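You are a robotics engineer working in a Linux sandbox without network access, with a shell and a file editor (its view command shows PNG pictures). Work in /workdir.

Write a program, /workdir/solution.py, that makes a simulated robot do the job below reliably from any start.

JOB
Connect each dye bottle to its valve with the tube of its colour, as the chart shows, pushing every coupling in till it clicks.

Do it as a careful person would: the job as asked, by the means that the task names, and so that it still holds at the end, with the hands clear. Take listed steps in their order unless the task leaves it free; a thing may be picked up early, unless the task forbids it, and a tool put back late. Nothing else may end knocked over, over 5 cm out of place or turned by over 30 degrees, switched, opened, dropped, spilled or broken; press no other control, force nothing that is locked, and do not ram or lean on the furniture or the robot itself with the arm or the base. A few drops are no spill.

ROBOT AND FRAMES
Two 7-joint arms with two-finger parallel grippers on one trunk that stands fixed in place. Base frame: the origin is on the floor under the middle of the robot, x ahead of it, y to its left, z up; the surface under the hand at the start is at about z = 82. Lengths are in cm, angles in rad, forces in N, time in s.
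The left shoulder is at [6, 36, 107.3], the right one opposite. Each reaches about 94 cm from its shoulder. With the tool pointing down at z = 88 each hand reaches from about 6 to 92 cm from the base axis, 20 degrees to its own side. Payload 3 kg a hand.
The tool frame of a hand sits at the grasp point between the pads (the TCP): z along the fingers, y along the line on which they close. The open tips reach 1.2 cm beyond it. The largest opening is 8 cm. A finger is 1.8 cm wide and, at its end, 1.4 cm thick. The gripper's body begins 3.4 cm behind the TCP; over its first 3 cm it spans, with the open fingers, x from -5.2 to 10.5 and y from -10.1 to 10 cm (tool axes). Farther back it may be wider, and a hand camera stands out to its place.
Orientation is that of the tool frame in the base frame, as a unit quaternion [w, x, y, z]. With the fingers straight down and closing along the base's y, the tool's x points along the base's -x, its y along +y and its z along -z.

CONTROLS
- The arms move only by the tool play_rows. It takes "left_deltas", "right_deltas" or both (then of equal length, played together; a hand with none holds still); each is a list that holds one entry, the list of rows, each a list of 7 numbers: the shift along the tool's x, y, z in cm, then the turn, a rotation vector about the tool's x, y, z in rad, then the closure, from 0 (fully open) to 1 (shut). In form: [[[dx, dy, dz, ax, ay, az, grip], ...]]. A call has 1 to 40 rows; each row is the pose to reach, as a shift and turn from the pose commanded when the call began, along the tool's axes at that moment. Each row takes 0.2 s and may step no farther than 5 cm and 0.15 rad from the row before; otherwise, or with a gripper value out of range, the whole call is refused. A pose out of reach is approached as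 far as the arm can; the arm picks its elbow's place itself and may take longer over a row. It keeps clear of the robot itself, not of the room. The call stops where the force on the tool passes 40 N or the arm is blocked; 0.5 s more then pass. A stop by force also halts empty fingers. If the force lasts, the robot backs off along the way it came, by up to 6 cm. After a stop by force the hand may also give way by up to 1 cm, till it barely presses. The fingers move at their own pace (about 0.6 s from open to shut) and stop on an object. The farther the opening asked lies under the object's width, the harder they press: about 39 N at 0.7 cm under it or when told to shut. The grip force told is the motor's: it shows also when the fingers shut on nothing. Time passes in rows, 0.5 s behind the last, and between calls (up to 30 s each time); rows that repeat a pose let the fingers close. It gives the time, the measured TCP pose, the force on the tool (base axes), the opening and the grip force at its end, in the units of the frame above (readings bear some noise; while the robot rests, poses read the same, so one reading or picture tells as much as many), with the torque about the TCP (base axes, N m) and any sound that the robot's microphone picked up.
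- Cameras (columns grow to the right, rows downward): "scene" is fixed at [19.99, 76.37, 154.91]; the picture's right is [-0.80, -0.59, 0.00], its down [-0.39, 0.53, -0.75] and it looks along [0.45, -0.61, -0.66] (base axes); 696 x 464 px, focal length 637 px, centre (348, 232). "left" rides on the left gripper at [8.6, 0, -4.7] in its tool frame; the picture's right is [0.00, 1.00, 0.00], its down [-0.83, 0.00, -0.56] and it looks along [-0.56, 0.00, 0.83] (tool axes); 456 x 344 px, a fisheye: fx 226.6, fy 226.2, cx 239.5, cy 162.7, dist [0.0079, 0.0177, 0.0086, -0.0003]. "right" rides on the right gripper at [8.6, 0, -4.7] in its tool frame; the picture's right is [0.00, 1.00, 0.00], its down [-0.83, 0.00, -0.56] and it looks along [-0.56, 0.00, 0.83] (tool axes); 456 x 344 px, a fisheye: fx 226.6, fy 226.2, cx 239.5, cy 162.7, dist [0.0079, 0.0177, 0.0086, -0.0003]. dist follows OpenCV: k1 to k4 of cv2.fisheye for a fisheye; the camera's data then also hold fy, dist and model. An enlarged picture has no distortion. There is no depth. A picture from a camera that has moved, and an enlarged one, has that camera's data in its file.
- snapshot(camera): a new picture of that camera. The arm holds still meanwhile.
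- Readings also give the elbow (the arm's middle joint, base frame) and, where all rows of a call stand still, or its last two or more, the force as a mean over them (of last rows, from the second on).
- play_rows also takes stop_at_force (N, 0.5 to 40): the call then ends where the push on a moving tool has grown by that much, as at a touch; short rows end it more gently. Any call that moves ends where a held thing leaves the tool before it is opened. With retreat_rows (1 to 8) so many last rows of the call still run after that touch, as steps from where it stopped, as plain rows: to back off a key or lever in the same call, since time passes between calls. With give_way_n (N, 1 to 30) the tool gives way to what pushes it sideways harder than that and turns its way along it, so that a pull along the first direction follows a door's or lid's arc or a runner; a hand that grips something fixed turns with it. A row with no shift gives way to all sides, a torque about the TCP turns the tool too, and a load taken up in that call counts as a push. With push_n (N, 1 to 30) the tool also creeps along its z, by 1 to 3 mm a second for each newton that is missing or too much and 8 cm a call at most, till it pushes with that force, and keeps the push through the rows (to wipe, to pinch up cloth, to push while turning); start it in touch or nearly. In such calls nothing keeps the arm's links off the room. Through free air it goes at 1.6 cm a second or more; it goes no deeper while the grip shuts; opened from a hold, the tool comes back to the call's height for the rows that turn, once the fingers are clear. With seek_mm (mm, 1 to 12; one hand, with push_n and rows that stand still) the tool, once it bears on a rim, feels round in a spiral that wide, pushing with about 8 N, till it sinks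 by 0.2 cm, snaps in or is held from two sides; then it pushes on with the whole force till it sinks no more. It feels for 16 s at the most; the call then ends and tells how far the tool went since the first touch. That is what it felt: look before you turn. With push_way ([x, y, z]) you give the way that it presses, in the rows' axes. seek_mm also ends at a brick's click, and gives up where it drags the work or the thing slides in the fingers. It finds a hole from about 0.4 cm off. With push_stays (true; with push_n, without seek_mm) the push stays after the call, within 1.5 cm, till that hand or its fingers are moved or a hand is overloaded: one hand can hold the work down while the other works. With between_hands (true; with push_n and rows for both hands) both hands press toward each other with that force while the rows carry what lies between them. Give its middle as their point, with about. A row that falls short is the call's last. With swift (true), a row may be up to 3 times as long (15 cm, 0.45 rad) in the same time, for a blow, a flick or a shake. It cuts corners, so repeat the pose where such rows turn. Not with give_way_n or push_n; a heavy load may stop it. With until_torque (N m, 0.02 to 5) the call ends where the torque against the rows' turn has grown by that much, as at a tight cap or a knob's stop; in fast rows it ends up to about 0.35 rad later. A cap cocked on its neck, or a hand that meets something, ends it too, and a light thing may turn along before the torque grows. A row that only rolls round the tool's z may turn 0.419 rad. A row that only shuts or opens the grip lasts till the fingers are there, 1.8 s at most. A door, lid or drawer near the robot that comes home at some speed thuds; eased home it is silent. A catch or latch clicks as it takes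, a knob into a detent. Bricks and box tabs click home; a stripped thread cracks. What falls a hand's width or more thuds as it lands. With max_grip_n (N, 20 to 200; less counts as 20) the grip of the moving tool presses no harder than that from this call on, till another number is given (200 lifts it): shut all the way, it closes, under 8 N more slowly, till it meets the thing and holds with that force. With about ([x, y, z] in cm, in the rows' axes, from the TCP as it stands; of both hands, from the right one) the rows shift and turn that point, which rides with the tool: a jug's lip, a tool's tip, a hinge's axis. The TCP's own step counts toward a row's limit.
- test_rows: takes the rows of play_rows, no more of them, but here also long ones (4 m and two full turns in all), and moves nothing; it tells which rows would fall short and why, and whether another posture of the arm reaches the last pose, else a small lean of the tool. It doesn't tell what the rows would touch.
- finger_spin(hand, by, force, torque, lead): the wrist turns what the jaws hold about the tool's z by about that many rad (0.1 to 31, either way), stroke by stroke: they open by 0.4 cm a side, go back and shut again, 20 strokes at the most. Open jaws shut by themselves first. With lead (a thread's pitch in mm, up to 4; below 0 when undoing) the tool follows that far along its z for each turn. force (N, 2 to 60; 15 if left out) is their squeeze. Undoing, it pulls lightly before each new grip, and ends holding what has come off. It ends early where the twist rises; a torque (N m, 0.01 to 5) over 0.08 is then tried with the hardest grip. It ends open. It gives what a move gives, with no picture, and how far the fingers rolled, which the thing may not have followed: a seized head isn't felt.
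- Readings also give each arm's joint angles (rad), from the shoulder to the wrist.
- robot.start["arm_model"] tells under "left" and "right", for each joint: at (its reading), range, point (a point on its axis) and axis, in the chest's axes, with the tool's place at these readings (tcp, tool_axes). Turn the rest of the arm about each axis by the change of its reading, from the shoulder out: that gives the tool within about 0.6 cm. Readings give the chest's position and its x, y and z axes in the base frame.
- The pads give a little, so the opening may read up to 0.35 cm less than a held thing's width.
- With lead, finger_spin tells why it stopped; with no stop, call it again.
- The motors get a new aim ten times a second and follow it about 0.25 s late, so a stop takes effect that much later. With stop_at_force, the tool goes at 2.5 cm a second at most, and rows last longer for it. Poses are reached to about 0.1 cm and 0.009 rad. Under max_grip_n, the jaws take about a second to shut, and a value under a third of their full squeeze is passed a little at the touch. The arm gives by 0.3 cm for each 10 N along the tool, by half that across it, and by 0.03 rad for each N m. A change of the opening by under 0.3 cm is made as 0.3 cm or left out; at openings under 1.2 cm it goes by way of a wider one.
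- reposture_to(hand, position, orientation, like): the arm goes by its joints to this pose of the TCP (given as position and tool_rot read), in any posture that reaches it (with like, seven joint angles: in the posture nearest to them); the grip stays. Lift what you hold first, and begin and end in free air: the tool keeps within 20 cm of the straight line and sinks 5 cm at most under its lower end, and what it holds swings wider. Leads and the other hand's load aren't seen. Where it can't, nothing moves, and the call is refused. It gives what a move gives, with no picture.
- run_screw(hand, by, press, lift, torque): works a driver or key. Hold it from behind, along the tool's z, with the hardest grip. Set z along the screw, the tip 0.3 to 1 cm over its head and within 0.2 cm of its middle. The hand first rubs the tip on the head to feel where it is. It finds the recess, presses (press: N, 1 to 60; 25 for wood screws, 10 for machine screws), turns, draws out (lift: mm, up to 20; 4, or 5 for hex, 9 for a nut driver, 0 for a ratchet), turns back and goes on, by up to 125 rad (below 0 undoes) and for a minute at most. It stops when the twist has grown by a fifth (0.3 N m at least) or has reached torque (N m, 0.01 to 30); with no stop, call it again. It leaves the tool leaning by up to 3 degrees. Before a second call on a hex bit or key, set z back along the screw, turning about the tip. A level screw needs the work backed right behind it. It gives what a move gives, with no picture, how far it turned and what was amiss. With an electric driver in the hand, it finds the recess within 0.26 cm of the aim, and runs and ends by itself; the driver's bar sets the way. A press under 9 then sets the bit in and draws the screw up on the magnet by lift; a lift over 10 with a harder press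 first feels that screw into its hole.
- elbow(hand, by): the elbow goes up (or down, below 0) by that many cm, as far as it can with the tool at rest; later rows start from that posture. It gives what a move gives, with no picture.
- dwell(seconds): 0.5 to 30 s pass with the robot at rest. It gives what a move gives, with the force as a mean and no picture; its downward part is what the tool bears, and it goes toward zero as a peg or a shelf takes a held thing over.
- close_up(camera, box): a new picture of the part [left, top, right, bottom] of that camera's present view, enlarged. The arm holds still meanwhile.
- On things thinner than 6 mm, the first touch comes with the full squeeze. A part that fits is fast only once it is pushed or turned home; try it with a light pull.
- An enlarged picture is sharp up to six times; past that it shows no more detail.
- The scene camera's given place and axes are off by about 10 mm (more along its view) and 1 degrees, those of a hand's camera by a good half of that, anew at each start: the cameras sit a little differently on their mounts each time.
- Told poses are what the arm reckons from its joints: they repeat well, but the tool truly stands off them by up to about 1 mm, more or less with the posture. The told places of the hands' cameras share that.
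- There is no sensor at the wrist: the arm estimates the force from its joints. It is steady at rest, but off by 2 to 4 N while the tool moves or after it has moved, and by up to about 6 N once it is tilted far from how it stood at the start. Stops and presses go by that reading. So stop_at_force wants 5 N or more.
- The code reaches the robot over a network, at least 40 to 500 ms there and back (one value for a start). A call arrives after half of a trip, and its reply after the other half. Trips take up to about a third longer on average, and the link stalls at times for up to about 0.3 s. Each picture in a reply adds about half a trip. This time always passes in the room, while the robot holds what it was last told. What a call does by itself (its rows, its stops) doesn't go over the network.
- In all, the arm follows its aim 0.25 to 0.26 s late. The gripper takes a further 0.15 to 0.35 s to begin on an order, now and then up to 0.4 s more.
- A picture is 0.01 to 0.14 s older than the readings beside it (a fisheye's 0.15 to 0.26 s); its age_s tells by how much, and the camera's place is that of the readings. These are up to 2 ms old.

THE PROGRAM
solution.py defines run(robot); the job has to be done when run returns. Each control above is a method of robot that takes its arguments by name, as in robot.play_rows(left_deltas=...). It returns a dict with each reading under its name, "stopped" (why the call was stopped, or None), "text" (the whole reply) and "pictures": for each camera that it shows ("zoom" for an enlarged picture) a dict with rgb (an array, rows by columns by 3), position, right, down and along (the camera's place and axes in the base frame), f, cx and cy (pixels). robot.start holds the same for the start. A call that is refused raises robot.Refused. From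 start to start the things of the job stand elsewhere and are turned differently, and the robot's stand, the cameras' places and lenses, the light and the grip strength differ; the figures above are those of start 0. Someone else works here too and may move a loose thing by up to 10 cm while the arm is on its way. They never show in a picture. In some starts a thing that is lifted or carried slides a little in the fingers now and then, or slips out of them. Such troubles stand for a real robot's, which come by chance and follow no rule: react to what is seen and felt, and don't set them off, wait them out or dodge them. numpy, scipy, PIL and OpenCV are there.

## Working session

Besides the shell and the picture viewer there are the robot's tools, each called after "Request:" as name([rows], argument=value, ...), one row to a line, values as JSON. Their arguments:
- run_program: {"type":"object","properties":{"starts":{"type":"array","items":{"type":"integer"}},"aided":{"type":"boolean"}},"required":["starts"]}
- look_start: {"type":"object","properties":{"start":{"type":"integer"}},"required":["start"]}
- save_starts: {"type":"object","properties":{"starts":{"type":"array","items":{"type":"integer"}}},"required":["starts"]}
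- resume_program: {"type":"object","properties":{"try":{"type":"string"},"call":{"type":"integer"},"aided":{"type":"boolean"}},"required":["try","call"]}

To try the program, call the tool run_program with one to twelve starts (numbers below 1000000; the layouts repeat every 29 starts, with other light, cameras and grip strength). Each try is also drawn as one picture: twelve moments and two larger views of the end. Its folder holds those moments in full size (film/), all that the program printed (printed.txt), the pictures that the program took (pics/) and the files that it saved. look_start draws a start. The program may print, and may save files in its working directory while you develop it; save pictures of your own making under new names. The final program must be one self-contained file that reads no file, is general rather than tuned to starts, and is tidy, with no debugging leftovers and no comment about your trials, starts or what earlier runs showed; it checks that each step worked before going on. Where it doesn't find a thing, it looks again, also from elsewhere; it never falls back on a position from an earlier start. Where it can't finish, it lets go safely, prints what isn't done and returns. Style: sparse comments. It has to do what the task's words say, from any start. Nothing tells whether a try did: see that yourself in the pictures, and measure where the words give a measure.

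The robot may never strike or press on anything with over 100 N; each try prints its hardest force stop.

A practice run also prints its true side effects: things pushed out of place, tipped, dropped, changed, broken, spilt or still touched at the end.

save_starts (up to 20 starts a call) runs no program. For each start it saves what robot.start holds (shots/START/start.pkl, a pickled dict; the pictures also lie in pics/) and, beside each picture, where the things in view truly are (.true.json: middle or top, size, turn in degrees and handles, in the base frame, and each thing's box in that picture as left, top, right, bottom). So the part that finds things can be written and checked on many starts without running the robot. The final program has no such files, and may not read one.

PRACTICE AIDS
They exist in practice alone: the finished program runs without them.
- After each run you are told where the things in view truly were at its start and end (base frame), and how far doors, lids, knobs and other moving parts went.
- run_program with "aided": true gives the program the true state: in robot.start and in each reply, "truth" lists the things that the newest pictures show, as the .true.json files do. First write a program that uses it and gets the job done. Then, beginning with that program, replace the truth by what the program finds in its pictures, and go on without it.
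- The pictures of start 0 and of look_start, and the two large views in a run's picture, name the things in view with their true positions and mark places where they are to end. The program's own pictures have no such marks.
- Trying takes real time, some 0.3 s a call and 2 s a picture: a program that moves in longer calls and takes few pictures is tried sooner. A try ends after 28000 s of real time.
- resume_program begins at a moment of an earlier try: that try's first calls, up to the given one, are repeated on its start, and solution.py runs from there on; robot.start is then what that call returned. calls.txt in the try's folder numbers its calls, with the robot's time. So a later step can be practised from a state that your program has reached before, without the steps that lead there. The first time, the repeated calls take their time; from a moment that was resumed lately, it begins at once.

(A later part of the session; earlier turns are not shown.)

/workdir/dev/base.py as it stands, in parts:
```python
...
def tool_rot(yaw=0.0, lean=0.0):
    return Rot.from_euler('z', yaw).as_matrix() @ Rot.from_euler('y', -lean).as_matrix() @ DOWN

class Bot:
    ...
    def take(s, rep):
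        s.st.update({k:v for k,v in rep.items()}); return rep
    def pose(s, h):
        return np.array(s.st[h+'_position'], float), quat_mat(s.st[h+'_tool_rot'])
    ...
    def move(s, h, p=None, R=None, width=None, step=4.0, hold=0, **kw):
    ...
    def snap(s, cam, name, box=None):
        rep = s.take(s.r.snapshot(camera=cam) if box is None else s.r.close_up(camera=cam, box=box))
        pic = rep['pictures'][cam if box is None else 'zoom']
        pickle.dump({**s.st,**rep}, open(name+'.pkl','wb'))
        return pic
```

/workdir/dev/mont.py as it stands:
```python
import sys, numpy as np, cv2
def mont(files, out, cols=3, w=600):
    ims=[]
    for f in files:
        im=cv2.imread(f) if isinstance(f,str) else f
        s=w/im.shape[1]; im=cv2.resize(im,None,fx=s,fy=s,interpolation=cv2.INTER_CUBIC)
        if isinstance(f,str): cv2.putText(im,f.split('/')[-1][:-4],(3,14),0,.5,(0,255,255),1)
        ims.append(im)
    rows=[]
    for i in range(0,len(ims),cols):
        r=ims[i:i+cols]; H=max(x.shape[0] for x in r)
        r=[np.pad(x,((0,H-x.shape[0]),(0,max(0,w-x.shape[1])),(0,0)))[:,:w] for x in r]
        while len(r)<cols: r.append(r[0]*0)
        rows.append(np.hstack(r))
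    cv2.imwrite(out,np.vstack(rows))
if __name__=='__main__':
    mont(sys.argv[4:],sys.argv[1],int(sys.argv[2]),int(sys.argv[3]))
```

Request:
resume_program(try="013_start0", call=15, aided=true)

```text
start 0: the program ran to its end; ended at 40 s after 17 calls; force stops 0; side effects: du base is still touched; du orange tube b is still touched; picture: runs/014_start0/film.png
truly, at the start (base frame, cm): red tube middle [65.5, -28.7, 82.8]; red coupling middle [75.4, -32.5, 83.2], turned -122.0 degrees; red coupling middle [73.4, -35.9, 83.2], turned -122.0 degrees; yellow tube middle [53.1, 21.4, 82.8]; yellow coupling middle [63.6, 23.5, 83.2], turned -90.0 degrees; yellow coupling middle [63.6, 19.5, 83.2], turned -90.0 degrees; blue tube middle [53.1, 37.5, 82.8]; blue coupling middle [63.6, 39.5, 83.2], turned -90.0 degrees; blue coupling middle [63.6, 35.5, 83.2], turned -90.0 degrees; green tube middle [61.3, -35.5, 82.8]; green coupling middle [71.3, -39.3, 83.2], turned -122.0 degrees; green coupling middle [69.2, -42.7, 83.2], turned -122.0 degrees; orange tube middle [53.1, 29.4, 82.8]; orange coupling middle [63.6, 31.5, 83.2], turned -90.0 degrees; orange coupling middle [63.6, 27.5, 83.2], turned -90.0 degrees; purple tube middle [69.6, -21.9, 82.8]
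truly, at the end (base frame, cm): red tube middle [65.5, -28.7, 82.8]; red coupling middle [75.4, -32.5, 83.2], turned -122.0 degrees; red coupling middle [73.4, -35.9, 83.2], turned -122.0 degrees; yellow tube middle [53.1, 20.4, 82.8]; yellow coupling middle [63.4, 23.5, 83.2], turned -84.0 degrees; yellow coupling middle [63.6, 19.5, 83.2], turned -87.0 degrees; blue tube middle [53.1, 37.5, 82.8]; blue coupling middle [63.6, 39.5, 83.2], turned -90.0 degrees; blue coupling middle [63.6, 35.5, 83.2], turned -90.0 degrees; green tube middle [61.3, -35.5, 82.8]; green coupling middle [71.3, -39.3, 83.2], turned -122.0 degrees; orange tube middle [48.9, 12.5, 83.2]; orange coupling middle [57.2, 24.6, 83.3], turned -42.0 degrees; orange coupling middle [58.2, 4.1, 84.6], turned -89.0 degrees; purple tube middle [69.6, -21.9, 82.8]; purple coupling middle [77.5, -29.1, 83.2], turned -122.0 degrees
l [56.21, 4.07, 85.45] F [-0.4, -0.4, -0.1] t 23.7 
       [-1.6, 0.2, 19.9] [61.75, -10.2, 89.29] []
l [56.4, 4.14, 85.43] F [-0.5, -0.7, 0.1] t 24.9 
       [-1.6, 0.0, 19.7] [61.75, -10.2, 89.29] []
l [56.53, 4.07, 85.44] F [-2.5, -0.8, 1.6] t 26.0 
       [-1.4, 0.2, 19.4] [61.75, -10.2, 89.29] []
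l [56.62, 4.07, 85.45] F [-4.7, -1.4, 1.4] t 27.2 
       [-1.2, 0.2, 19.5] [61.75, -10.2, 89.29] []
l [56.71, 4.05, 85.46] F [-6.8, 0.3, 0.8] t 28.4 
       [-1.2, 0.2, 19.5] [61.76, -10.2, 89.29] []
l [56.95, 4.06, 85.47] F [-3.2, -1.4, -0.2] t 29.6 
       [-1.2, 0.4, 19.6] [61.76, -10.2, 89.29] []
l [56.98, 4.06, 85.47] F [-5.0, -1.2, -0.4] t 30.8 
       [-1.0, 0.3, 19.4] [61.76, -10.2, 89.29] []
l [57.05, 4.07, 85.45] F [-8.1, 0.4, -0.1] t 32.0 
       [-1.0, 0.2, 19.2] [61.76, -10.2, 89.29] []
l [57.07, 4.07, 85.45] F [-9.4, 0.6, 0.1] t 33.2 
       [-0.9, 0.3, 19.1] [61.76, -10.2, 89.29] []
l [57.17, 4.07, 85.48] F [-14.3, 1.9, 0.9] t 34.4 
       [-0.5, 0.2, 19.1] [61.76, -10.2, 89.29] []
l [57.27, 4.07, 85.46] F [-14.8, 1.9, 1.1] t 35.6 
       [-1.3, 0.0, 19.3] [61.76, -10.2, 89.29] []
l [57.63, 4.05, 85.45] F [-10.5, 0.9, -0.2] t 37.0 ['heard: snap']
       [-1.1, 0.1, 19.8] [61.76, -10.2, 89.29] ['heard']
l [57.67, 4.06, 85.43] F [-12.5, 2.7, 0.2] t 38.1 
       [-0.5, 0.3, 19.0] [61.76, -10.2, 89.29] []
l [57.68, 4.06, 85.43] F [-14.7, 3.2, 0.8] t 39.3 
       [-0.2, 0.5, 19.0] [61.76, -10.2, 89.29] []
[([57.2, 24.6, 83.3], -42.0, 87), ([58.2, 4.1, 84.6], -89.0, 89)]
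```

```bash
cd /workdir; cat > dev/e11.py <<'EOF'
def run(robot):
    b=Bot(robot); h='left'; R0=tool_rot(0,0.35); b.grip[h]=1.0; b.grip['right']=1.0
    tip=R0.T@np.array([2.85,0,-0.82])
    S=np.array([59.25,4.07,84.63])
    def ex(r): return [l for l in r['text'].split(chr(10)) if not l.startswith(('left','right','chest','time','truth'))]
    def trial(dy,dz,pitch,yaw,seek,n=24):
        Q=Rot.from_euler('zy',[yaw,-pitch],degrees=True).as_matrix(); R=Q@R0
        for _ in range(2): b.move(h,S+[-0.35,dy,dz]-R@tip,R,hold=2)
        kw=dict(seek_mm=seek) if seek else {}
        r=b.take(robot.play_rows(left_deltas=[[[0,0,0,0,0,0,1]]*(3 if seek else 15)],push_n=n,push_way=list(map(float,R0.T@[1,0,0])),**kw))
        p,Rn=b.pose(h)
        print((dy,dz,pitch,yaw,seek),np.round(p+Rn@tip-S,2),r[h+'_contact_force'],r['time'],ex(r),r['right_position'])
        fs=[]
        for i in range(12):
            r=b.take(robot.play_rows(left_deltas=[[[*map(float,R0.T@[-0.25,0,0]),0,0,0,1]]*2])); fs.append(r[h+'_contact_force'][0])
            if ex(r): fs.append(ex(r))
            p,Rn=b.pose(h)
            if (p+Rn@tip-S)[0]<-0.1 or r[h+'_contact_force'][0]>27: break
        print('   pull',fs)
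        return (p+Rn@tip-S)[0]<0
    for t in [(0,0,0,0,0),(0.1,0,0,0,0),(0,-0.15,0,0,0),(0,0,3,0,0),(0,0,0,3,0),(0.25,0,0,0,4),(0,0.2,-3,0,4)]:
        if not trial(*t): break
    b.snap(h,'g2z',[190,170,290,270])
    print([ (t['centre'],t.get('yaw'),t.get('tilt')) for t in b.st['truth'] if 'orange c' in t['name'] or 'unit' in t['name']])
EOF
cat dev/base.py dev/e11.py > solution.py
```

```text
(no output)
```

Request:
resume_program(try="013_start0", call=15, aided=true)

```text
start 0: the program ran to its end; ended at 126 s after 80 calls; force stops 0; side effects: du base is still touched; du orange tube b is still touched; picture: runs/015_start0/film.png
truly, at the start (base frame, cm): red tube middle [65.5, -28.7, 82.8]; red coupling middle [75.4, -32.5, 83.2], turned -122.0 degrees; red coupling middle [73.4, -35.9, 83.2], turned -122.0 degrees; yellow tube middle [53.1, 21.4, 82.8]; yellow coupling middle [63.6, 23.5, 83.2], turned -90.0 degrees; yellow coupling middle [63.6, 19.5, 83.2], turned -90.0 degrees; blue tube middle [53.1, 37.5, 82.8]; blue coupling middle [63.6, 39.5, 83.2], turned -90.0 degrees; blue coupling middle [63.6, 35.5, 83.2], turned -90.0 degrees; green tube middle [61.3, -35.5, 82.8]; green coupling middle [71.3, -39.3, 83.2], turned -122.0 degrees; green coupling middle [69.2, -42.7, 83.2], turned -122.0 degrees; orange tube middle [53.1, 29.4, 82.8]; orange coupling middle [63.6, 31.5, 83.2], turned -90.0 degrees; orange coupling middle [63.6, 27.5, 83.2], turned -90.0 degrees; purple tube middle [69.6, -21.9, 82.8]
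truly, at the end (base frame, cm): red tube middle [65.5, -28.7, 82.8]; red coupling middle [75.4, -32.5, 83.2], turned -122.0 degrees; red coupling middle [73.4, -35.9, 83.2], turned -122.0 degrees; yellow tube middle [53.1, 20.4, 82.8]; yellow coupling middle [63.4, 23.5, 83.2], turned -84.0 degrees; yellow coupling middle [63.6, 19.5, 83.2], turned -87.0 degrees; blue tube middle [53.1, 37.5, 82.8]; blue coupling middle [63.6, 39.5, 83.2], turned -90.0 degrees; blue coupling middle [63.6, 35.5, 83.2], turned -90.0 degrees; green tube middle [61.3, -35.5, 82.8]; green coupling middle [71.3, -39.3, 83.2], turned -122.0 degrees; green coupling middle [69.2, -42.7, 83.2], turned -122.0 degrees; orange tube middle [48.2, 12.8, 83.2]; orange coupling middle [57.2, 24.6, 83.3], turned -42.0 degrees; orange coupling middle [56.6, 4.1, 84.8], turned -90.0 degrees; purple tube middle [69.6, -21.9, 82.8]
(0, 0, 0, 0, 0) [ 1.26  0.01 -0.06] [-24.6, 3.8, 4.2] 27.2 ['heard: snap'] [61.75, -10.2, 89.29]
   pull [-18.5, -10.1, -4.5, 4.0, 7.9, 8.5, 2.5, 0.4, ['heard: pop'], -0.2]
(0.1, 0, 0, 0, 0) [ 1.29  0.01 -0.04] [-23.5, 1.7, 3.8] 42.1 ['heard: snap'] [61.76, -10.19, 89.29]
   pull [-17.5, -11.5, -3.1, 2.7, 8.2, 8.1, 2.2, -0.3, ['heard: pop'], 0.3, 0.1]
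(0, -0.15, 0, 0, 0) [ 1.31 -0.01 -0.09] [-24.1, 6.6, 5.5] 58.0 ['heard: snap'] [61.77, -10.19, 89.29]
   pull [-16.1, -10.1, -0.8, 5.5, 7.1, 2.6, -1.7, ['heard: pop'], 1.3, 0.0]
(0, 0, 3, 0, 0) [ 0.82  0.02 -0.11] [-23.8, 2.9, 2.6] 72.9 [] [61.79, -10.18, 89.29]
   pull [-18.0, -10.2, -4.5, 2.8, -3.7, 0.4, 1.8, 1.9]
(0, 0, 0, 3, 0) [ 0.84  0.04 -0.14] [-23.9, 2.6, 3.0] 86.8 [] [61.8, -10.18, 89.29]
   pull [-18.0, -10.0, -4.0, 1.9, -1.5, -0.8, -0.4, -0.1]
(0.25, 0, 0, 0, 4) [ 1.46  0.05 -0.16] [-5.1, 1.2, 1.9] 102.5 ['the left tool went since the first touch: [1.37, -0.21, -0.07]', 'heard: snap', 'stopped in row 3 (left hand): it sank and bears again, or is held from two sides; the commanded pose is now the measured one'] [61.8, -10.17, 89.29]
   pull [5.1, 8.4, 9.9, -0.3, ['heard: pop'], -0.1, 0.9, 0.8]
(0, 0.2, -3, 0, 4) [ 1.59  0.08 -0.26] [1.1, -0.8, -1.2] 118.8 ['the left tool went since the first touch: [1.45, 0.12, -0.3]', 'heard: snap', 'stopped in row 3 (left hand): it sank and bears again, or is held from two sides; the commanded pose is now the measured one'] [61.8, -10.15, 89.29]
   pull [5.9, 9.0, 2.7, -2.8, ['heard: pop'], 0.6, 0.9, 1.0]
[([57.2, 24.6, 83.3], -42.0, 87), ([56.6, 4.1, 84.8], -90.0, 90)]
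```

```bash
cd /workdir; ls; ls dev; cat dev/base.py; cat dev/vis.py
```

```text
dev
pics
runs
shots
solution.py
start0
base.py
cam.py
e1.py
e10.py
e11.py
e2.py
e3.py
e4.py
e5.py
e6.py
e7.py
e8.py
e9.py
mont.py
show.py
vis.py
import numpy as np, cv2, pickle, time
from scipy.spatial.transform import Rotation as Rot

def quat_mat(q):
    return Rot.from_quat([q[1], q[2], q[3], q[0]]).as_matrix()
DOWN = np.diag([-1.0, 1.0, -1.0])
def tool_rot(yaw=0.0, lean=0.0):
    return Rot.from_euler('z', yaw).as_matrix() @ Rot.from_euler('y', -lean).as_matrix() @ DOWN

class Bot:
    def __init__(s, robot):
        s.r = robot; s.st = dict(robot.start); s.grip = {'left':0.0,'right':0.0}; s.verbose=False
    def take(s, rep):
        s.st.update({k:v for k,v in rep.items()}); return rep
    def pose(s, h):
        return np.array(s.st[h+'_position'], float), quat_mat(s.st[h+'_tool_rot'])
    def rows(s, h, p, R, step=4.0, turn=0.13):
        p0,R0 = s.pose(h)
        d = R0.T@(np.array(p,float)-p0); w = Rot.from_matrix(R0.T@R).as_rotvec()
        n = max(1,int(np.ceil(max(np.linalg.norm(d)/step, np.linalg.norm(w)/turn))))
        return [[*map(float,d*k/n),*map(float,w*k/n),s.grip[h]] for k in range(1,n+1)]
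    def move(s, h, p=None, R=None, width=None, step=4.0, hold=0, **kw):
        p0,R0 = s.pose(h)
        if p is None: p=p0
        if R is None: R=R0
        if width is not None: s.grip[h]=float(np.clip(1-width/8,0,1))
        rows = s.rows(h,p,R,step)
        rows += [rows[-1]]*hold
        rep = s.take(s.r.play_rows(**{h+'_deltas':[rows]}, **kw))
        if s.verbose: print('mv',h[0],rep[h+'_position'],'F',rep[h+'_contact_force'],'T',rep[h+'_torque'],'w',rep[h+'_gripper_width'],[l for l in rep['text'].split(chr(10)) if not l.startswith(('left','right','chest','time','truth'))] or '')
        return rep
    def say(s,rep,h):
        print(h[0],rep[h+'_position'],'F',rep[h+'_contact_force'],'t',rep['time'],[l for l in rep['text'].split(chr(10)) if not l.startswith(('left','right','chest','time','truth'))] or '')
    def snap(s, cam, name, box=None):
        rep = s.take(s.r.snapshot(camera=cam) if box is None else s.r.close_up(camera=cam, box=box))
        pic = rep['pictures'][cam if box is None else 'zoom']
        pickle.dump({**s.st,**rep}, open(name+'.pkl','wb'))
        return pic
import numpy as np, cv2
from scipy.optimize import least_squares
from scipy.spatial.transform import Rotation as Rot

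BENCH = 82.0
PITCH = 4.2
VALVE_HEIGHT = 2.6
BOTTLE_ROW = np.array([8.3, 0.0, 6.2])
UP = np.array([0.0, 0.0, 1.0])


def unit_vector(v):
    return v / (np.linalg.norm(v, axis=-1, keepdims=True) + 1e-12)


def about_z(angle):
    return Rot.from_rotvec([0, 0, angle]).as_matrix()


class View:
    """A picture with its camera; `mount` corrects the told place (turn, shift; camera axes)."""

    def __init__(self, picture, mount=None):
        self.rgb = picture["rgb"]
        u, _, vt = np.linalg.svd(np.array([picture[k] for k in ("right", "down", "along")], float))
        self.told_axes, self.told_place = u @ vt, np.array(picture["position"], float)
        self.f = np.array([picture["f"], picture.get("fy", picture["f"])], float)
        self.c = np.array([picture["cx"], picture["cy"]], float)
        self.k = np.array(picture["dist"], float) if picture.get("model") == "fisheye" else None
        self.set_mount(np.zeros(6) if mount is None else mount)

    def set_mount(self, mount):
        self.axes = Rot.from_rotvec(mount[:3]).as_matrix() @ self.told_axes
        self.place = self.told_place + mount[3:] @ self.told_axes

    def _stretch(self, t):
        t2, k = t * t, self.k
        return 1 + t2 * (k[0] + t2 * (k[1] + t2 * (k[2] + t2 * k[3])))

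    def project(self, points):
        q = (np.asarray(points, float) - self.place) @ self.axes.T
        if self.k is None:
            return q[..., :2] / np.maximum(q[..., 2:], 1e-3) * self.f + self.c
        r = np.hypot(q[..., 0], q[..., 1]) + 1e-9
        t = np.arctan2(r, q[..., 2])
        return q[..., :2] * (t * self._stretch(t) / r)[..., None] * self.f + self.c

    def ray(self, pixels):
        m = (np.asarray(pixels, float) - self.c) / self.f
        if self.k is None:
            return unit_vector(np.concatenate([m, np.ones_like(m[..., :1])], -1) @ self.axes)
        d = np.linalg.norm(m, axis=-1) + 1e-9
        t = d
        for _ in range(12):
            t = d / self._stretch(t)
        return np.concatenate([m * (np.sin(t) / d)[..., None], np.cos(t)[..., None]], -1) @ self.axes

    def on_level(self, pixels, z):
        r = self.ray(pixels)
        return self.place + r * ((z - self.place[2]) / np.minimum(r[..., 2], -1e-3))[..., None]

    def inside(self, pixels, margin=0):
        h, w = self.rgb.shape[:2]
        return ((pixels >= margin) & (pixels <= [w - 1 - margin, h - 1 - margin])).all(-1)

    def sample(self, points, image=None, order=cv2.INTER_LINEAR):
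        """The picture at an array (rows, columns, 3) of points in the room."""
        uv = self.project(points).astype(np.float32)
        return cv2.remap(self.rgb if image is None else image, uv[..., 0], uv[..., 1], order)


def patch_points(centre, across, down, half_w, half_h, step):
    s = np.arange(-round(half_w / step), round(half_w / step) + 1) * step
    t = np.arange(-round(half_h / step), round(half_h / step) + 1) * step
    return centre + s[None, :, None] * across + t[:, None, None] * down


class Unit:
    """The dosing unit. Its axes: x into the sockets, y to the left; origin amid the valve faces."""

    def __init__(self, origin, yaw, bottle_row=BOTTLE_ROW, pitch=PITCH):
        self.origin, self.yaw, self.axes = np.array(origin, float), float(yaw), about_z(yaw)
        row = np.outer((2.5 - np.arange(6)) * pitch, [0, 1, 0])
        self.sockets = self.world(np.vstack([row, row + bottle_row]))

    def world(self, local):
        return self.origin + np.asarray(local, float) @ self.axes.T

    def local(self, point):
        return (np.asarray(point, float) - self.origin) @ self.axes


def find_hole(view, centre, axes, search):
    """The dark bore of a socket near `centre`: its pixel and how well it matches."""
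    step, radius = 0.05, 0.6
    if not view.inside(view.project(centre), 6):
        return None, 0.0
    points = patch_points(centre, axes[:, 1], axes[:, 2], search + radius, search + radius, step)
    patch = view.sample(points, order=cv2.INTER_CUBIC).astype(np.float32)
    grey = patch.mean(2)
    n = round(radius / step)
    r = np.hypot(*np.mgrid[-n:n + 1, -n:n + 1]) * step
    template = np.clip((r - 0.25) / 0.2, 0, 1).astype(np.float32)
    score = cv2.matchTemplate(grey, template, cv2.TM_CCOEFF_NORMED, mask=(r <= radius).astype(np.float32))
    score = np.nan_to_num(score, nan=0, posinf=0, neginf=0)
    i, j = np.unravel_index(score.argmax(), score.shape)
    if not (0 < i < score.shape[0] - 1 and 0 < j < score.shape[1] - 1):
        return None, 0.0
    window = grey[i:i + 2 * n + 1, j:j + 2 * n + 1]
    if window[(r > 0.45) & (r < radius)].mean() - window[r < 0.2].mean() < 15:
        return None, 0.0

    def peak(a, b, c):
        return 0.5 * (a - c) / min(a - 2 * b + c, -1e-9)

    shift = peak(*score[i, j - 1:j + 2]) * axes[:, 1] + peak(*score[i - 1:i + 2, j]) * axes[:, 2]
    return view.project(points[i + n, j + n] + shift * step), float(score[i, j])


def find_holes(view, unit, search, least=0.75):
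    found = {}
    for index, centre in enumerate(unit.sockets):
        pixel, score = find_hole(view, centre, unit.axes, search)
        if score > least:
            found[index] = pixel
    return found


def balanced(rgb):
    """The picture as floats, scaled so that white things read about 1 in each channel."""
    image = rgb.astype(np.float32)
    top, low = image.max(2), image.min(2)
    pale = (top - low < 0.3 * top) & (top < 250)
    if pale.sum() < 200:
        return image / 220
    bright = pale & (top >= np.percentile(top[pale], 85))
    white = np.median(image[bright], axis=0)
    return image / (white * max(1.0, 170 / white.mean()))


def rough_unit(view):
    """Where the white block with its row of coloured bottles stands, and how well that fits."""
    image = cv2.GaussianBlur(balanced(view.rgb), (0, 0), 1.0)
    top, low = image.max(2), image.min(2)
    white = np.clip((low - 0.4) / 0.25, 0, 1)
    vivid = np.clip(((top - low) / (top + 0.1) - 0.3) / 0.2, 0, 1)
    dark = np.clip((0.55 - top) / 0.15, 0, 1)
    gaps, centres = np.arange(-2, 3) * PITCH, (np.arange(6) - 2.5) * PITCH
    marks = [(white, [(x, y, 2.45) for x in (3.8, 6.3) for y in np.linspace(-12, 12, 9)]),
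             (white, [(0.6, y, z) for y in (-12.2, *gaps, 12.2) for z in (-1.5, 1.0)]),
             (dark, [(-1.5, y, -2.35) for y in np.linspace(-12, 12, 9)]),
             (dark, [(8.3, y, 4.05) for y in gaps]),
             (1 - white, [(x, y, 2.45) for x in (3.8, 6.3) for y in (-14, 14)]),
             (vivid, [(11.0, y + d, 6.8) for y in centres for d in (-1.3, 1.3)]),
             (white, [(10.4, y, 11.2) for y in centres]),
             (dark, [(12.3, y, 13.8) for y in centres])]
    step = 0.5
    floor = patch_points(np.array([65.0, 0, BENCH + VALVE_HEIGHT]), np.eye(3)[1], np.eye(3)[0], 60, 45, step)
    levels = {(n, z): view.sample(floor + z * UP, cue)
              for n, (cue, points) in enumerate(marks) for z in {p[2] for p in points}}
    best = (0.0, None)
    for yaw in np.radians(np.arange(-30, 31, 3)):
        score = np.zeros(floor.shape[:2], np.float32)
        for n, (_, points) in enumerate(marks):
            for point in points:
                shift = np.round(about_z(yaw)[:2] @ point / step).astype(int)
                score += np.roll(levels[n, point[2]], -shift, (0, 1)) / (len(points) * len(marks))
        i, j = np.unravel_index(score.argmax(), score.shape)
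        if score[i, j] > best[0]:
            best = (float(score[i, j]), Unit(floor[i, j], yaw))
    return best[1], best[0]
```

```bash
cd /workdir; cat dev/e11.py; cat dev/show.py; ls runs; ls runs/006_start0; cat shots/0/pics/*right*.true.json | head -c 3000
```

```text
def run(robot):
    b=Bot(robot); h='left'; R0=tool_rot(0,0.35); b.grip[h]=1.0; b.grip['right']=1.0
    tip=R0.T@np.array([2.85,0,-0.82])
    S=np.array([59.25,4.07,84.63])
    def ex(r): return [l for l in r['text'].split(chr(10)) if not l.startswith(('left','right','chest','time','truth'))]
    def trial(dy,dz,pitch,yaw,seek,n=24):
        Q=Rot.from_euler('zy',[yaw,-pitch],degrees=True).as_matrix(); R=Q@R0
        for _ in range(2): b.move(h,S+[-0.35,dy,dz]-R@tip,R,hold=2)
        kw=dict(seek_mm=seek) if seek else {}
        r=b.take(robot.play_rows(left_deltas=[[[0,0,0,0,0,0,1]]*(3 if seek else 15)],push_n=n,push_way=list(map(float,R0.T@[1,0,0])),**kw))
        p,Rn=b.pose(h)
        print((dy,dz,pitch,yaw,seek),np.round(p+Rn@tip-S,2),r[h+'_contact_force'],r['time'],ex(r),r['right_position'])
        fs=[]
        for i in range(12):
            r=b.take(robot.play_rows(left_deltas=[[[*map(float,R0.T@[-0.25,0,0]),0,0,0,1]]*2])); fs.append(r[h+'_contact_force'][0])
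            if ex(r): fs.append(ex(r))
            p,Rn=b.pose(h)
            if (p+Rn@tip-S)[0]<-0.1 or r[h+'_contact_force'][0]>27: break
        print('   pull',fs)
        return (p+Rn@tip-S)[0]<0
    for t in [(0,0,0,0,0),(0.1,0,0,0,0),(0,-0.15,0,0,0),(0,0,3,0,0),(0,0,0,3,0),(0.25,0,0,0,4),(0,0.2,-3,0,4)]:
        if not trial(*t): break
    b.snap(h,'g2z',[190,170,290,270])
    print([ (t['centre'],t.get('yaw'),t.get('tilt')) for t in b.st['truth'] if 'orange c' in t['name'] or 'unit' in t['name']])
import sys,pickle,numpy as np,cv2
sys.path.insert(0,'/workdir/dev')
from mont import mont
def pic(f): return list(pickle.load(open(f,'rb'))['pictures'].values())[0]
if __name__=='__main__':
    ims=[]
    for f in sys.argv[3:]:
        im=np.ascontiguousarray(pic(f)['rgb'][::-1,::-1,::-1]); cv2.putText(im,f[5:-4],(3,14),0,.45,(0,255,255),1); ims.append(im)
    mont(ims,'pics/m.png',int(sys.argv[1]),int(sys.argv[2]))
002_start1
004_start0
005_start0
006_start0
006_start13
006_start18
006_start2
006_start24
006_start27
007_start0
008_start0
009_start0
010_start0
011_start0
012_start0
013_start0
014_start0
015_start0
calls.txt
chart.pkl
film
film.png
left_0.pkl
left_1.pkl
left_2.pkl
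left_3.pkl
left_4.pkl
left_5.pkl
left_ov.pkl
left_shut.pkl
pics
printed.txt
right_0.pkl
right_1.pkl
right_2.pkl
right_3.pkl
right_4.pkl
right_5.pkl
right_ov.pkl
right_shut.pkl
solution.py
tray_left.pkl
tray_right.pkl
{"time_s": 0.0, "things": [{"name": "red tube", "centre": [65.5, -28.7, 82.8], "corners": [[71.5, -34.8, 83.2], [73.6, -31.4, 83.2], [60.4, -24.0, 82.7], [59.0, -26.8, 82.7]], "top_z": 83.2, "box": [140, 72, 188, 145]}, {"name": "red coupling", "centre": [75.4, -32.5, 83.2], "size": [1.4, 1.4, 4.7], "yaw": -122.0, "tilt": 90, "foot_top_z": [82.5, 83.9], "box": [151, 143, 160, 160]}, {"name": "red coupling", "centre": [73.4, -35.9, 83.2], "size": [1.4, 1.4, 4.7], "yaw": -122.0, "tilt": 90, "foot_top_z": [82.5, 83.9], "box": [134, 135, 143, 153]}, {"name": "yellow tube", "centre": [53.1, 21.4, 82.8], "corners": [[46.5, 19.6, 82.7], [61.4, 19.5, 83.2], [61.4, 23.5, 83.2], [46.3, 22.9, 82.7]], "top_z": 83.2, "box": [382, 13, 440, 103]}, {"name": "yellow coupling", "centre": [63.6, 23.5, 83.2], "size": [1.4, 1.4, 4.7], "yaw": -90.0, "tilt": 90, "foot_top_z": [82.5, 83.9], "box": [403, 96, 416, 119]}, {"name": "yellow coupling", "centre": [63.6, 19.5, 83.2], "size": [1.4, 1.4, 4.7], "yaw": -90.0, "tilt": 90, "foot_top_z": [82.5, 83.9], "box": [390, 95, 403, 117]}, {"name": "blue tube", "centre": [53.1, 37.5, 82.8], "corners": [[45.6, 36.2, 82.7], [61.4, 35.5, 83.2], [61.4, 39.5, 83.2], [45.8, 38.8, 82.7]], "top_z": 83.2, "box": [430, 24, 485, 112]}, {"name": "blue coupling", "centre": [63.6, 39.5, 83.2], "size": [1.4, 1.4, 4.7], "yaw": -90.0, "tilt": 90, "foot_top_z": [82.5, 83.9], "box": [447, 103, 459, 124]}, {"name": "blue coupling", "centre": [63.6, 35.5, 83.2], "size": [1.4, 1.4, 4.7], "yaw": -90.0, "tilt": 90, "foot_top_z": [82.5, 83.9], "box": [437, 102, 450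, 123]}, {"name": "green tube", "centre": [61.3, -35.5, 82.8], "corners": [[67.3, -41.6, 83.2], [69.4, -38.2, 83.2], [56.2, -30.6, 82.7], [54.5, -33.8, 82.7]], "top_z": 83.2, "box": [108, 50, 152, 129]}, {"name": "green coupling", "centre": [71.3, -39.3, 83.2], "size": [1.4, 1.4, 4.7], "yaw": -122.0, "tilt": 90, "foot_top_z": [82.5, 83.9], "box": [118, 127, 128, 146]}, {"name": "green coupling", "centre": [69.2, -42.7, 83.2], "size": [1.4, 1.4, 4.7], "yaw": -122.0, "tilt": 90, "foot_top_z": [82.5, 83.9], "box": [103, 119, 112, 138]}, {"name": "orange tube", "centre": [53.1, 29.4, 82.8], "corners": [[46.5, 27.6, 82.7], [61.4, 27.5, 83.2], [61.4, 31.5, 83.2], [46.3, 30.9, 82.7]], "top_z": 83.2, "box": [408, 20, 464, 108]}, {"name": "orange coupling", "centre": [63.6, 31.5, 83.2], "size": [1.4, 1.4, 4.7], "yaw": -90.0, "tilt": 90, "foot_top_z": [82.5, 83.9], "box": [427, 100, 439, 122]}, {"name": "orange coupling", "centre": [63.6, 27.5, 83.2], "size": [1.4, 1.4, 4.7], "yaw": -90.0, "tilt": 90, "foot_top_z": [82.5, 83.9], "box": [416, 98, 428, 120]}, {"name": "purple tube", "centre": [69.6, -21.9, 82.8], "corners": [[75.7, -27.9, 83.2], [77.8, -24.5, 83.2], [64.6, -17.2, 82.7], [63.1, -20.1, 82.7]], "top_z": 83.2, "box": [174, 92, 225, 161]}]}
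```

View /workdir/start0/pics/000_scene.png

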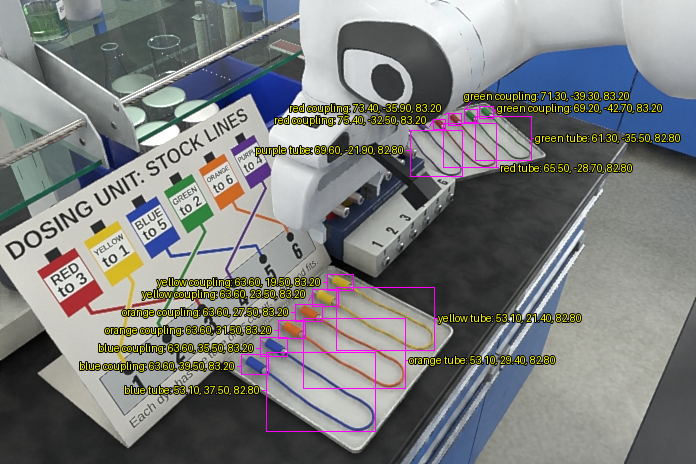

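```bash
cd /workdir; python dev/show.py 3 456 runs/006_start0/left_ov.pkl runs/006_start0/left_0.pkl runs/006_start0/right_ov.pkl runs/006_start0/chart.pkl runs/006_start0/tray_left.pkl runs/006_start0/tray_right.pkl runs/006_start0/left_3.pkl runs/013_start0/g0z.pkl runs/013_start0/g1z.pkl; cat dev/e3.py dev/e10.py; ls runs/015_start0 runs/015_start0/film; cat runs/015_start0/calls.txt | head -30
```

```text
def run(robot):
    b=Bot(robot)
    T=[t for t in robot.start['truth'] if t['name']=='blue coupling']
    t=min(T,key=lambda t:t['centre'][1]); yaw=np.radians(t['yaw']+90)
    Rz=Rot.from_euler('z',yaw).as_matrix()
    U=np.array(t['centre'])+Rz@np.array([-4.45,-33.4,1.15])
    print('U',U,yaw)
    W=lambda p:U+Rz@np.array(p,float)
    b.move('right',[45,-36,112],tool_rot(0,0.3),hold=2); b.snap('right','tray_right')
    b.move('left',[45,36,112],tool_rot(0,0.3),hold=2); b.snap('left','tray_left')
    b.move('left',W([-4,33,22]),tool_rot(0,0.5),hold=2); b.snap('left','chart')
    b.move('left',[40,42,112],tool_rot(0,0.3),hold=0)
    for h,s in (('right',-1),('left',1)):
        b.move(h,[42,3*s,112],tool_rot(0,0.3),hold=2); b.snap(h,h+'_ov')
        for i,(p,y,l) in enumerate([((-6,0,14),0,0.35),((-7,6,11),-0.6,0.35),((-7,-6,11),0.6,0.35),((-6,0,6),0,0.35),((-2,0,17),0,0.0),((-8,0,12),0,0.75)]):
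            b.move(h,W(p),tool_rot(yaw+y,l),hold=2); b.snap(h,f'{h}_{i}')
        b.move(h,W((-10,0,14)),tool_rot(0,0),width=0,hold=5); b.snap(h,f'{h}_shut')
        b.move(h,[40,42*s,112],tool_rot(0,0.3),width=8)
def run(robot):
    b=Bot(robot); h='left'; R=tool_rot(0,0.35); b.grip[h]=1.0; b.grip['right']=1.0
    y=4.08; z=85.45
    b.move(h,[56.1,y,z],R,hold=2)
    for i in range(14):
        d=R.T@np.array([0.15,0,0])
        r=b.take(robot.play_rows(left_deltas=[[[*map(float,d),0,0,0,1]]*3])); b.say(r,h); print('      ',r['right_contact_force'],r['right_position'], [k for k in r if 'sound' in k or 'heard' in k])
        if r['stopped'] or 'click' in r['text'] or r[h+'_contact_force'][0]<-30: break
    b.snap(h,'g2z',[190,170,290,270]); b.snap(h,'g2')
    print([ (t['centre'],t.get('yaw'),t.get('tilt')) for t in b.st['truth'] if 'orange c' in t['name'] or 'unit' in t['name']])
runs/015_start0:
calls.txt
film
film.png
g2z.pkl
pics
printed.txt
solution.py

runs/015_start0/film:
00_19s.png
01_29s.png
02_35s.png
03_48s.png
04_59s.png
05_65s.png
06_79s.png
07_87s.png
08_97s.png
09_108s.png
10_119s.png
11_126s.png
1 2.4 s play_rows
2 4.6 s play_rows
3 6.4 s play_rows
4 8.0 s play_rows
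5 8.0 s close_up
6 9.3 s play_rows
7 10.4 s play_rows
8 12.6 s play_rows
9 14.0 s play_rows
10 15.2 s play_rows
11 15.5 s snapshot
12 15.6 s close_up
13 17.4 s play_rows
14 18.6 s play_rows
15 21.3 s play_rows
16 22.5 s play_rows
17 23.7 s play_rows
18 27.2 s play_rows
19 28.2 s play_rows
20 29.2 s play_rows
21 30.2 s play_rows
22 31.2 s play_rows
23 32.2 s play_rows
24 33.2 s play_rows
25 34.2 s play_rows
26 35.2 s play_rows
27 36.2 s play_rows
28 37.4 s play_rows
29 38.5 s play_rows
30 42.1 s play_rows
```

View /workdir/pics/m.png

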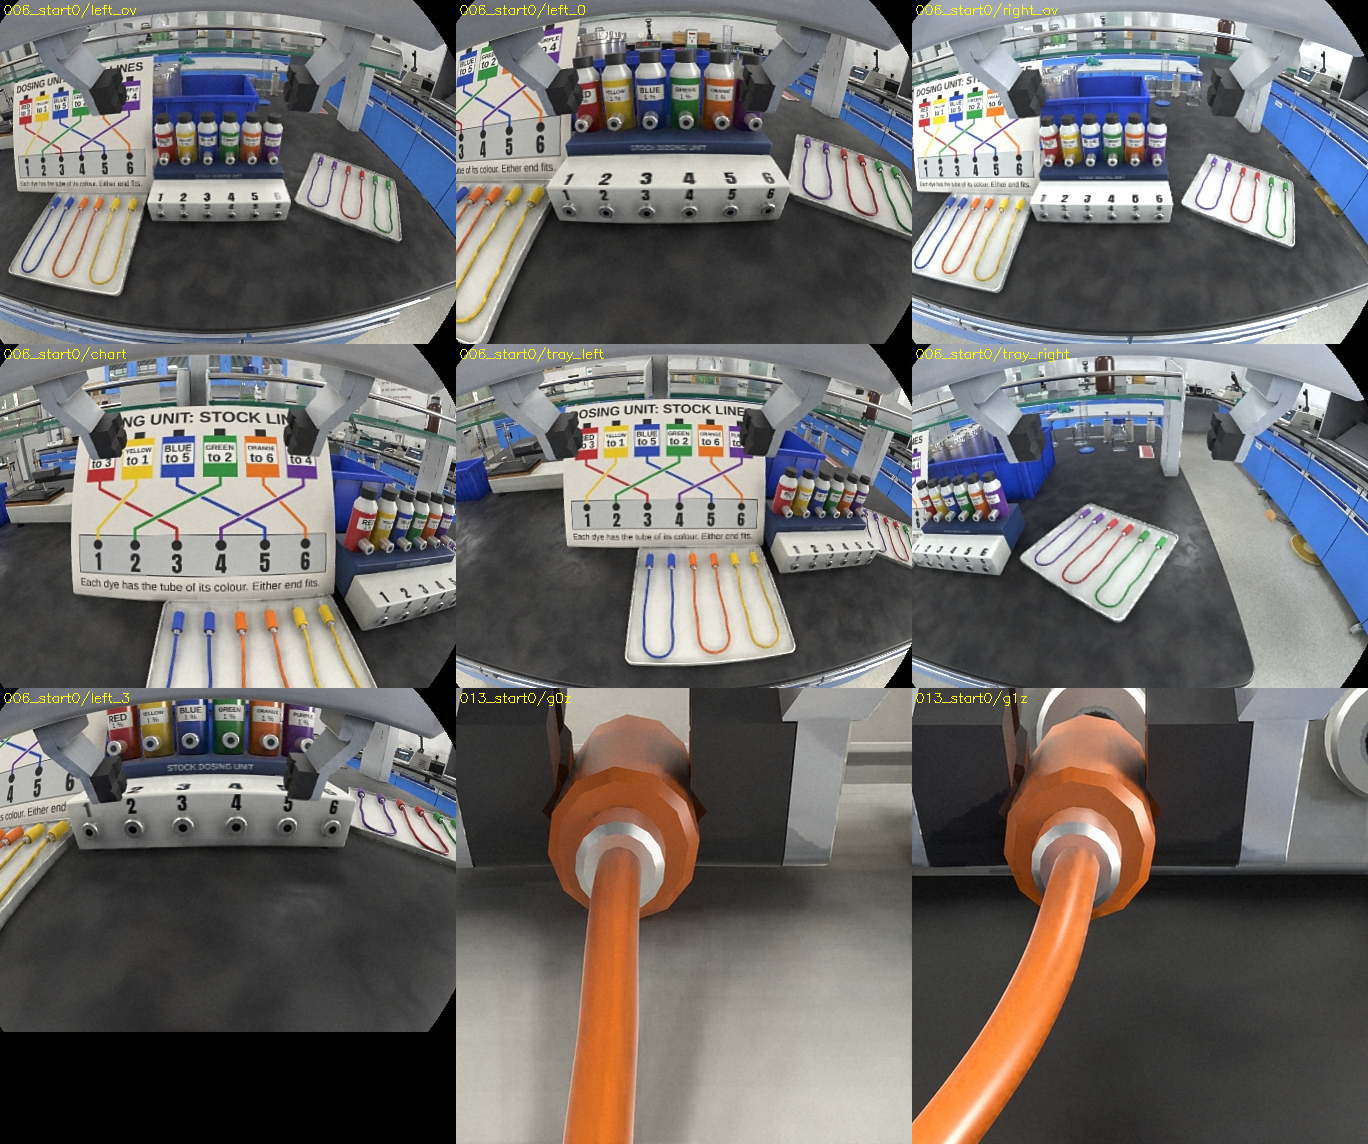

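```bash
cd /workdir; cat > dev/e12.py <<'EOF'
def run(robot):
    b=Bot(robot); h='left'
    def truth(col):
        return [t for t in b.st['truth'] if t['name']==col+' coupling']
    def show(tag,col):
        print(tag,[(t['centre'],t.get('yaw'),t.get('tilt')) for t in truth(col)])
    for side in ('left','right'):
        print(side,[np.round(j['range'],2).tolist() for j in robot.start['arm_model'][side]['joints']] if 'joints' in robot.start['arm_model'][side] else robot.start['arm_model'][side])
    R=tool_rot(0,0.35)
    b.move('right',[35,-30,108],tool_rot(0.5,0.6))
    def pick(t):
        c=np.array(t['centre']); p=np.array([c[0]-0.5,c[1],84.05])
        b.move(h,p+[0,0,6],R,width=3.0); b.move(h,p,R,step=1.5,hold=1); b.move(h,p,R,width=0,hold=4); return p
    T0={c:min(truth(c),key=lambda t:t['centre'][1]) for c in ('orange','blue')}
    p=pick(T0['orange'])
    for k,dz in enumerate((12,22,34)):
        b.move(h,[50,25,84+dz],R,hold=6); b.snap('right',f'a{k}'); b.snap('scene',f's{k}'); show('lift%d'%dz,'orange')
    b.move(h,[50,-3,118],R,hold=4,step=2.5); b.move(h,[52,-3,83.6],R,step=2,hold=2); b.snap('scene','s3'); show('down','orange')
    b.move(h,None,None,width=3,hold=4); b.move(h,[45,5,105],R,hold=3); b.snap('left','a3'); show('released','orange')
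    p=pick(T0['blue'])
    b.move(h,p+[-4,0,6],R); b.move(h,[50,8,90],R,step=2.5); b.move(h,[50,8,83.6],R,step=2,hold=2); b.snap('scene','s4'); show('down','blue')
    b.move(h,None,None,width=3,hold=4); b.move(h,[45,12,105],R,hold=3); b.snap('left','a4'); show('released','blue')
EOF
cat dev/base.py dev/e12.py > solution.py
```

```text
(no output)
```

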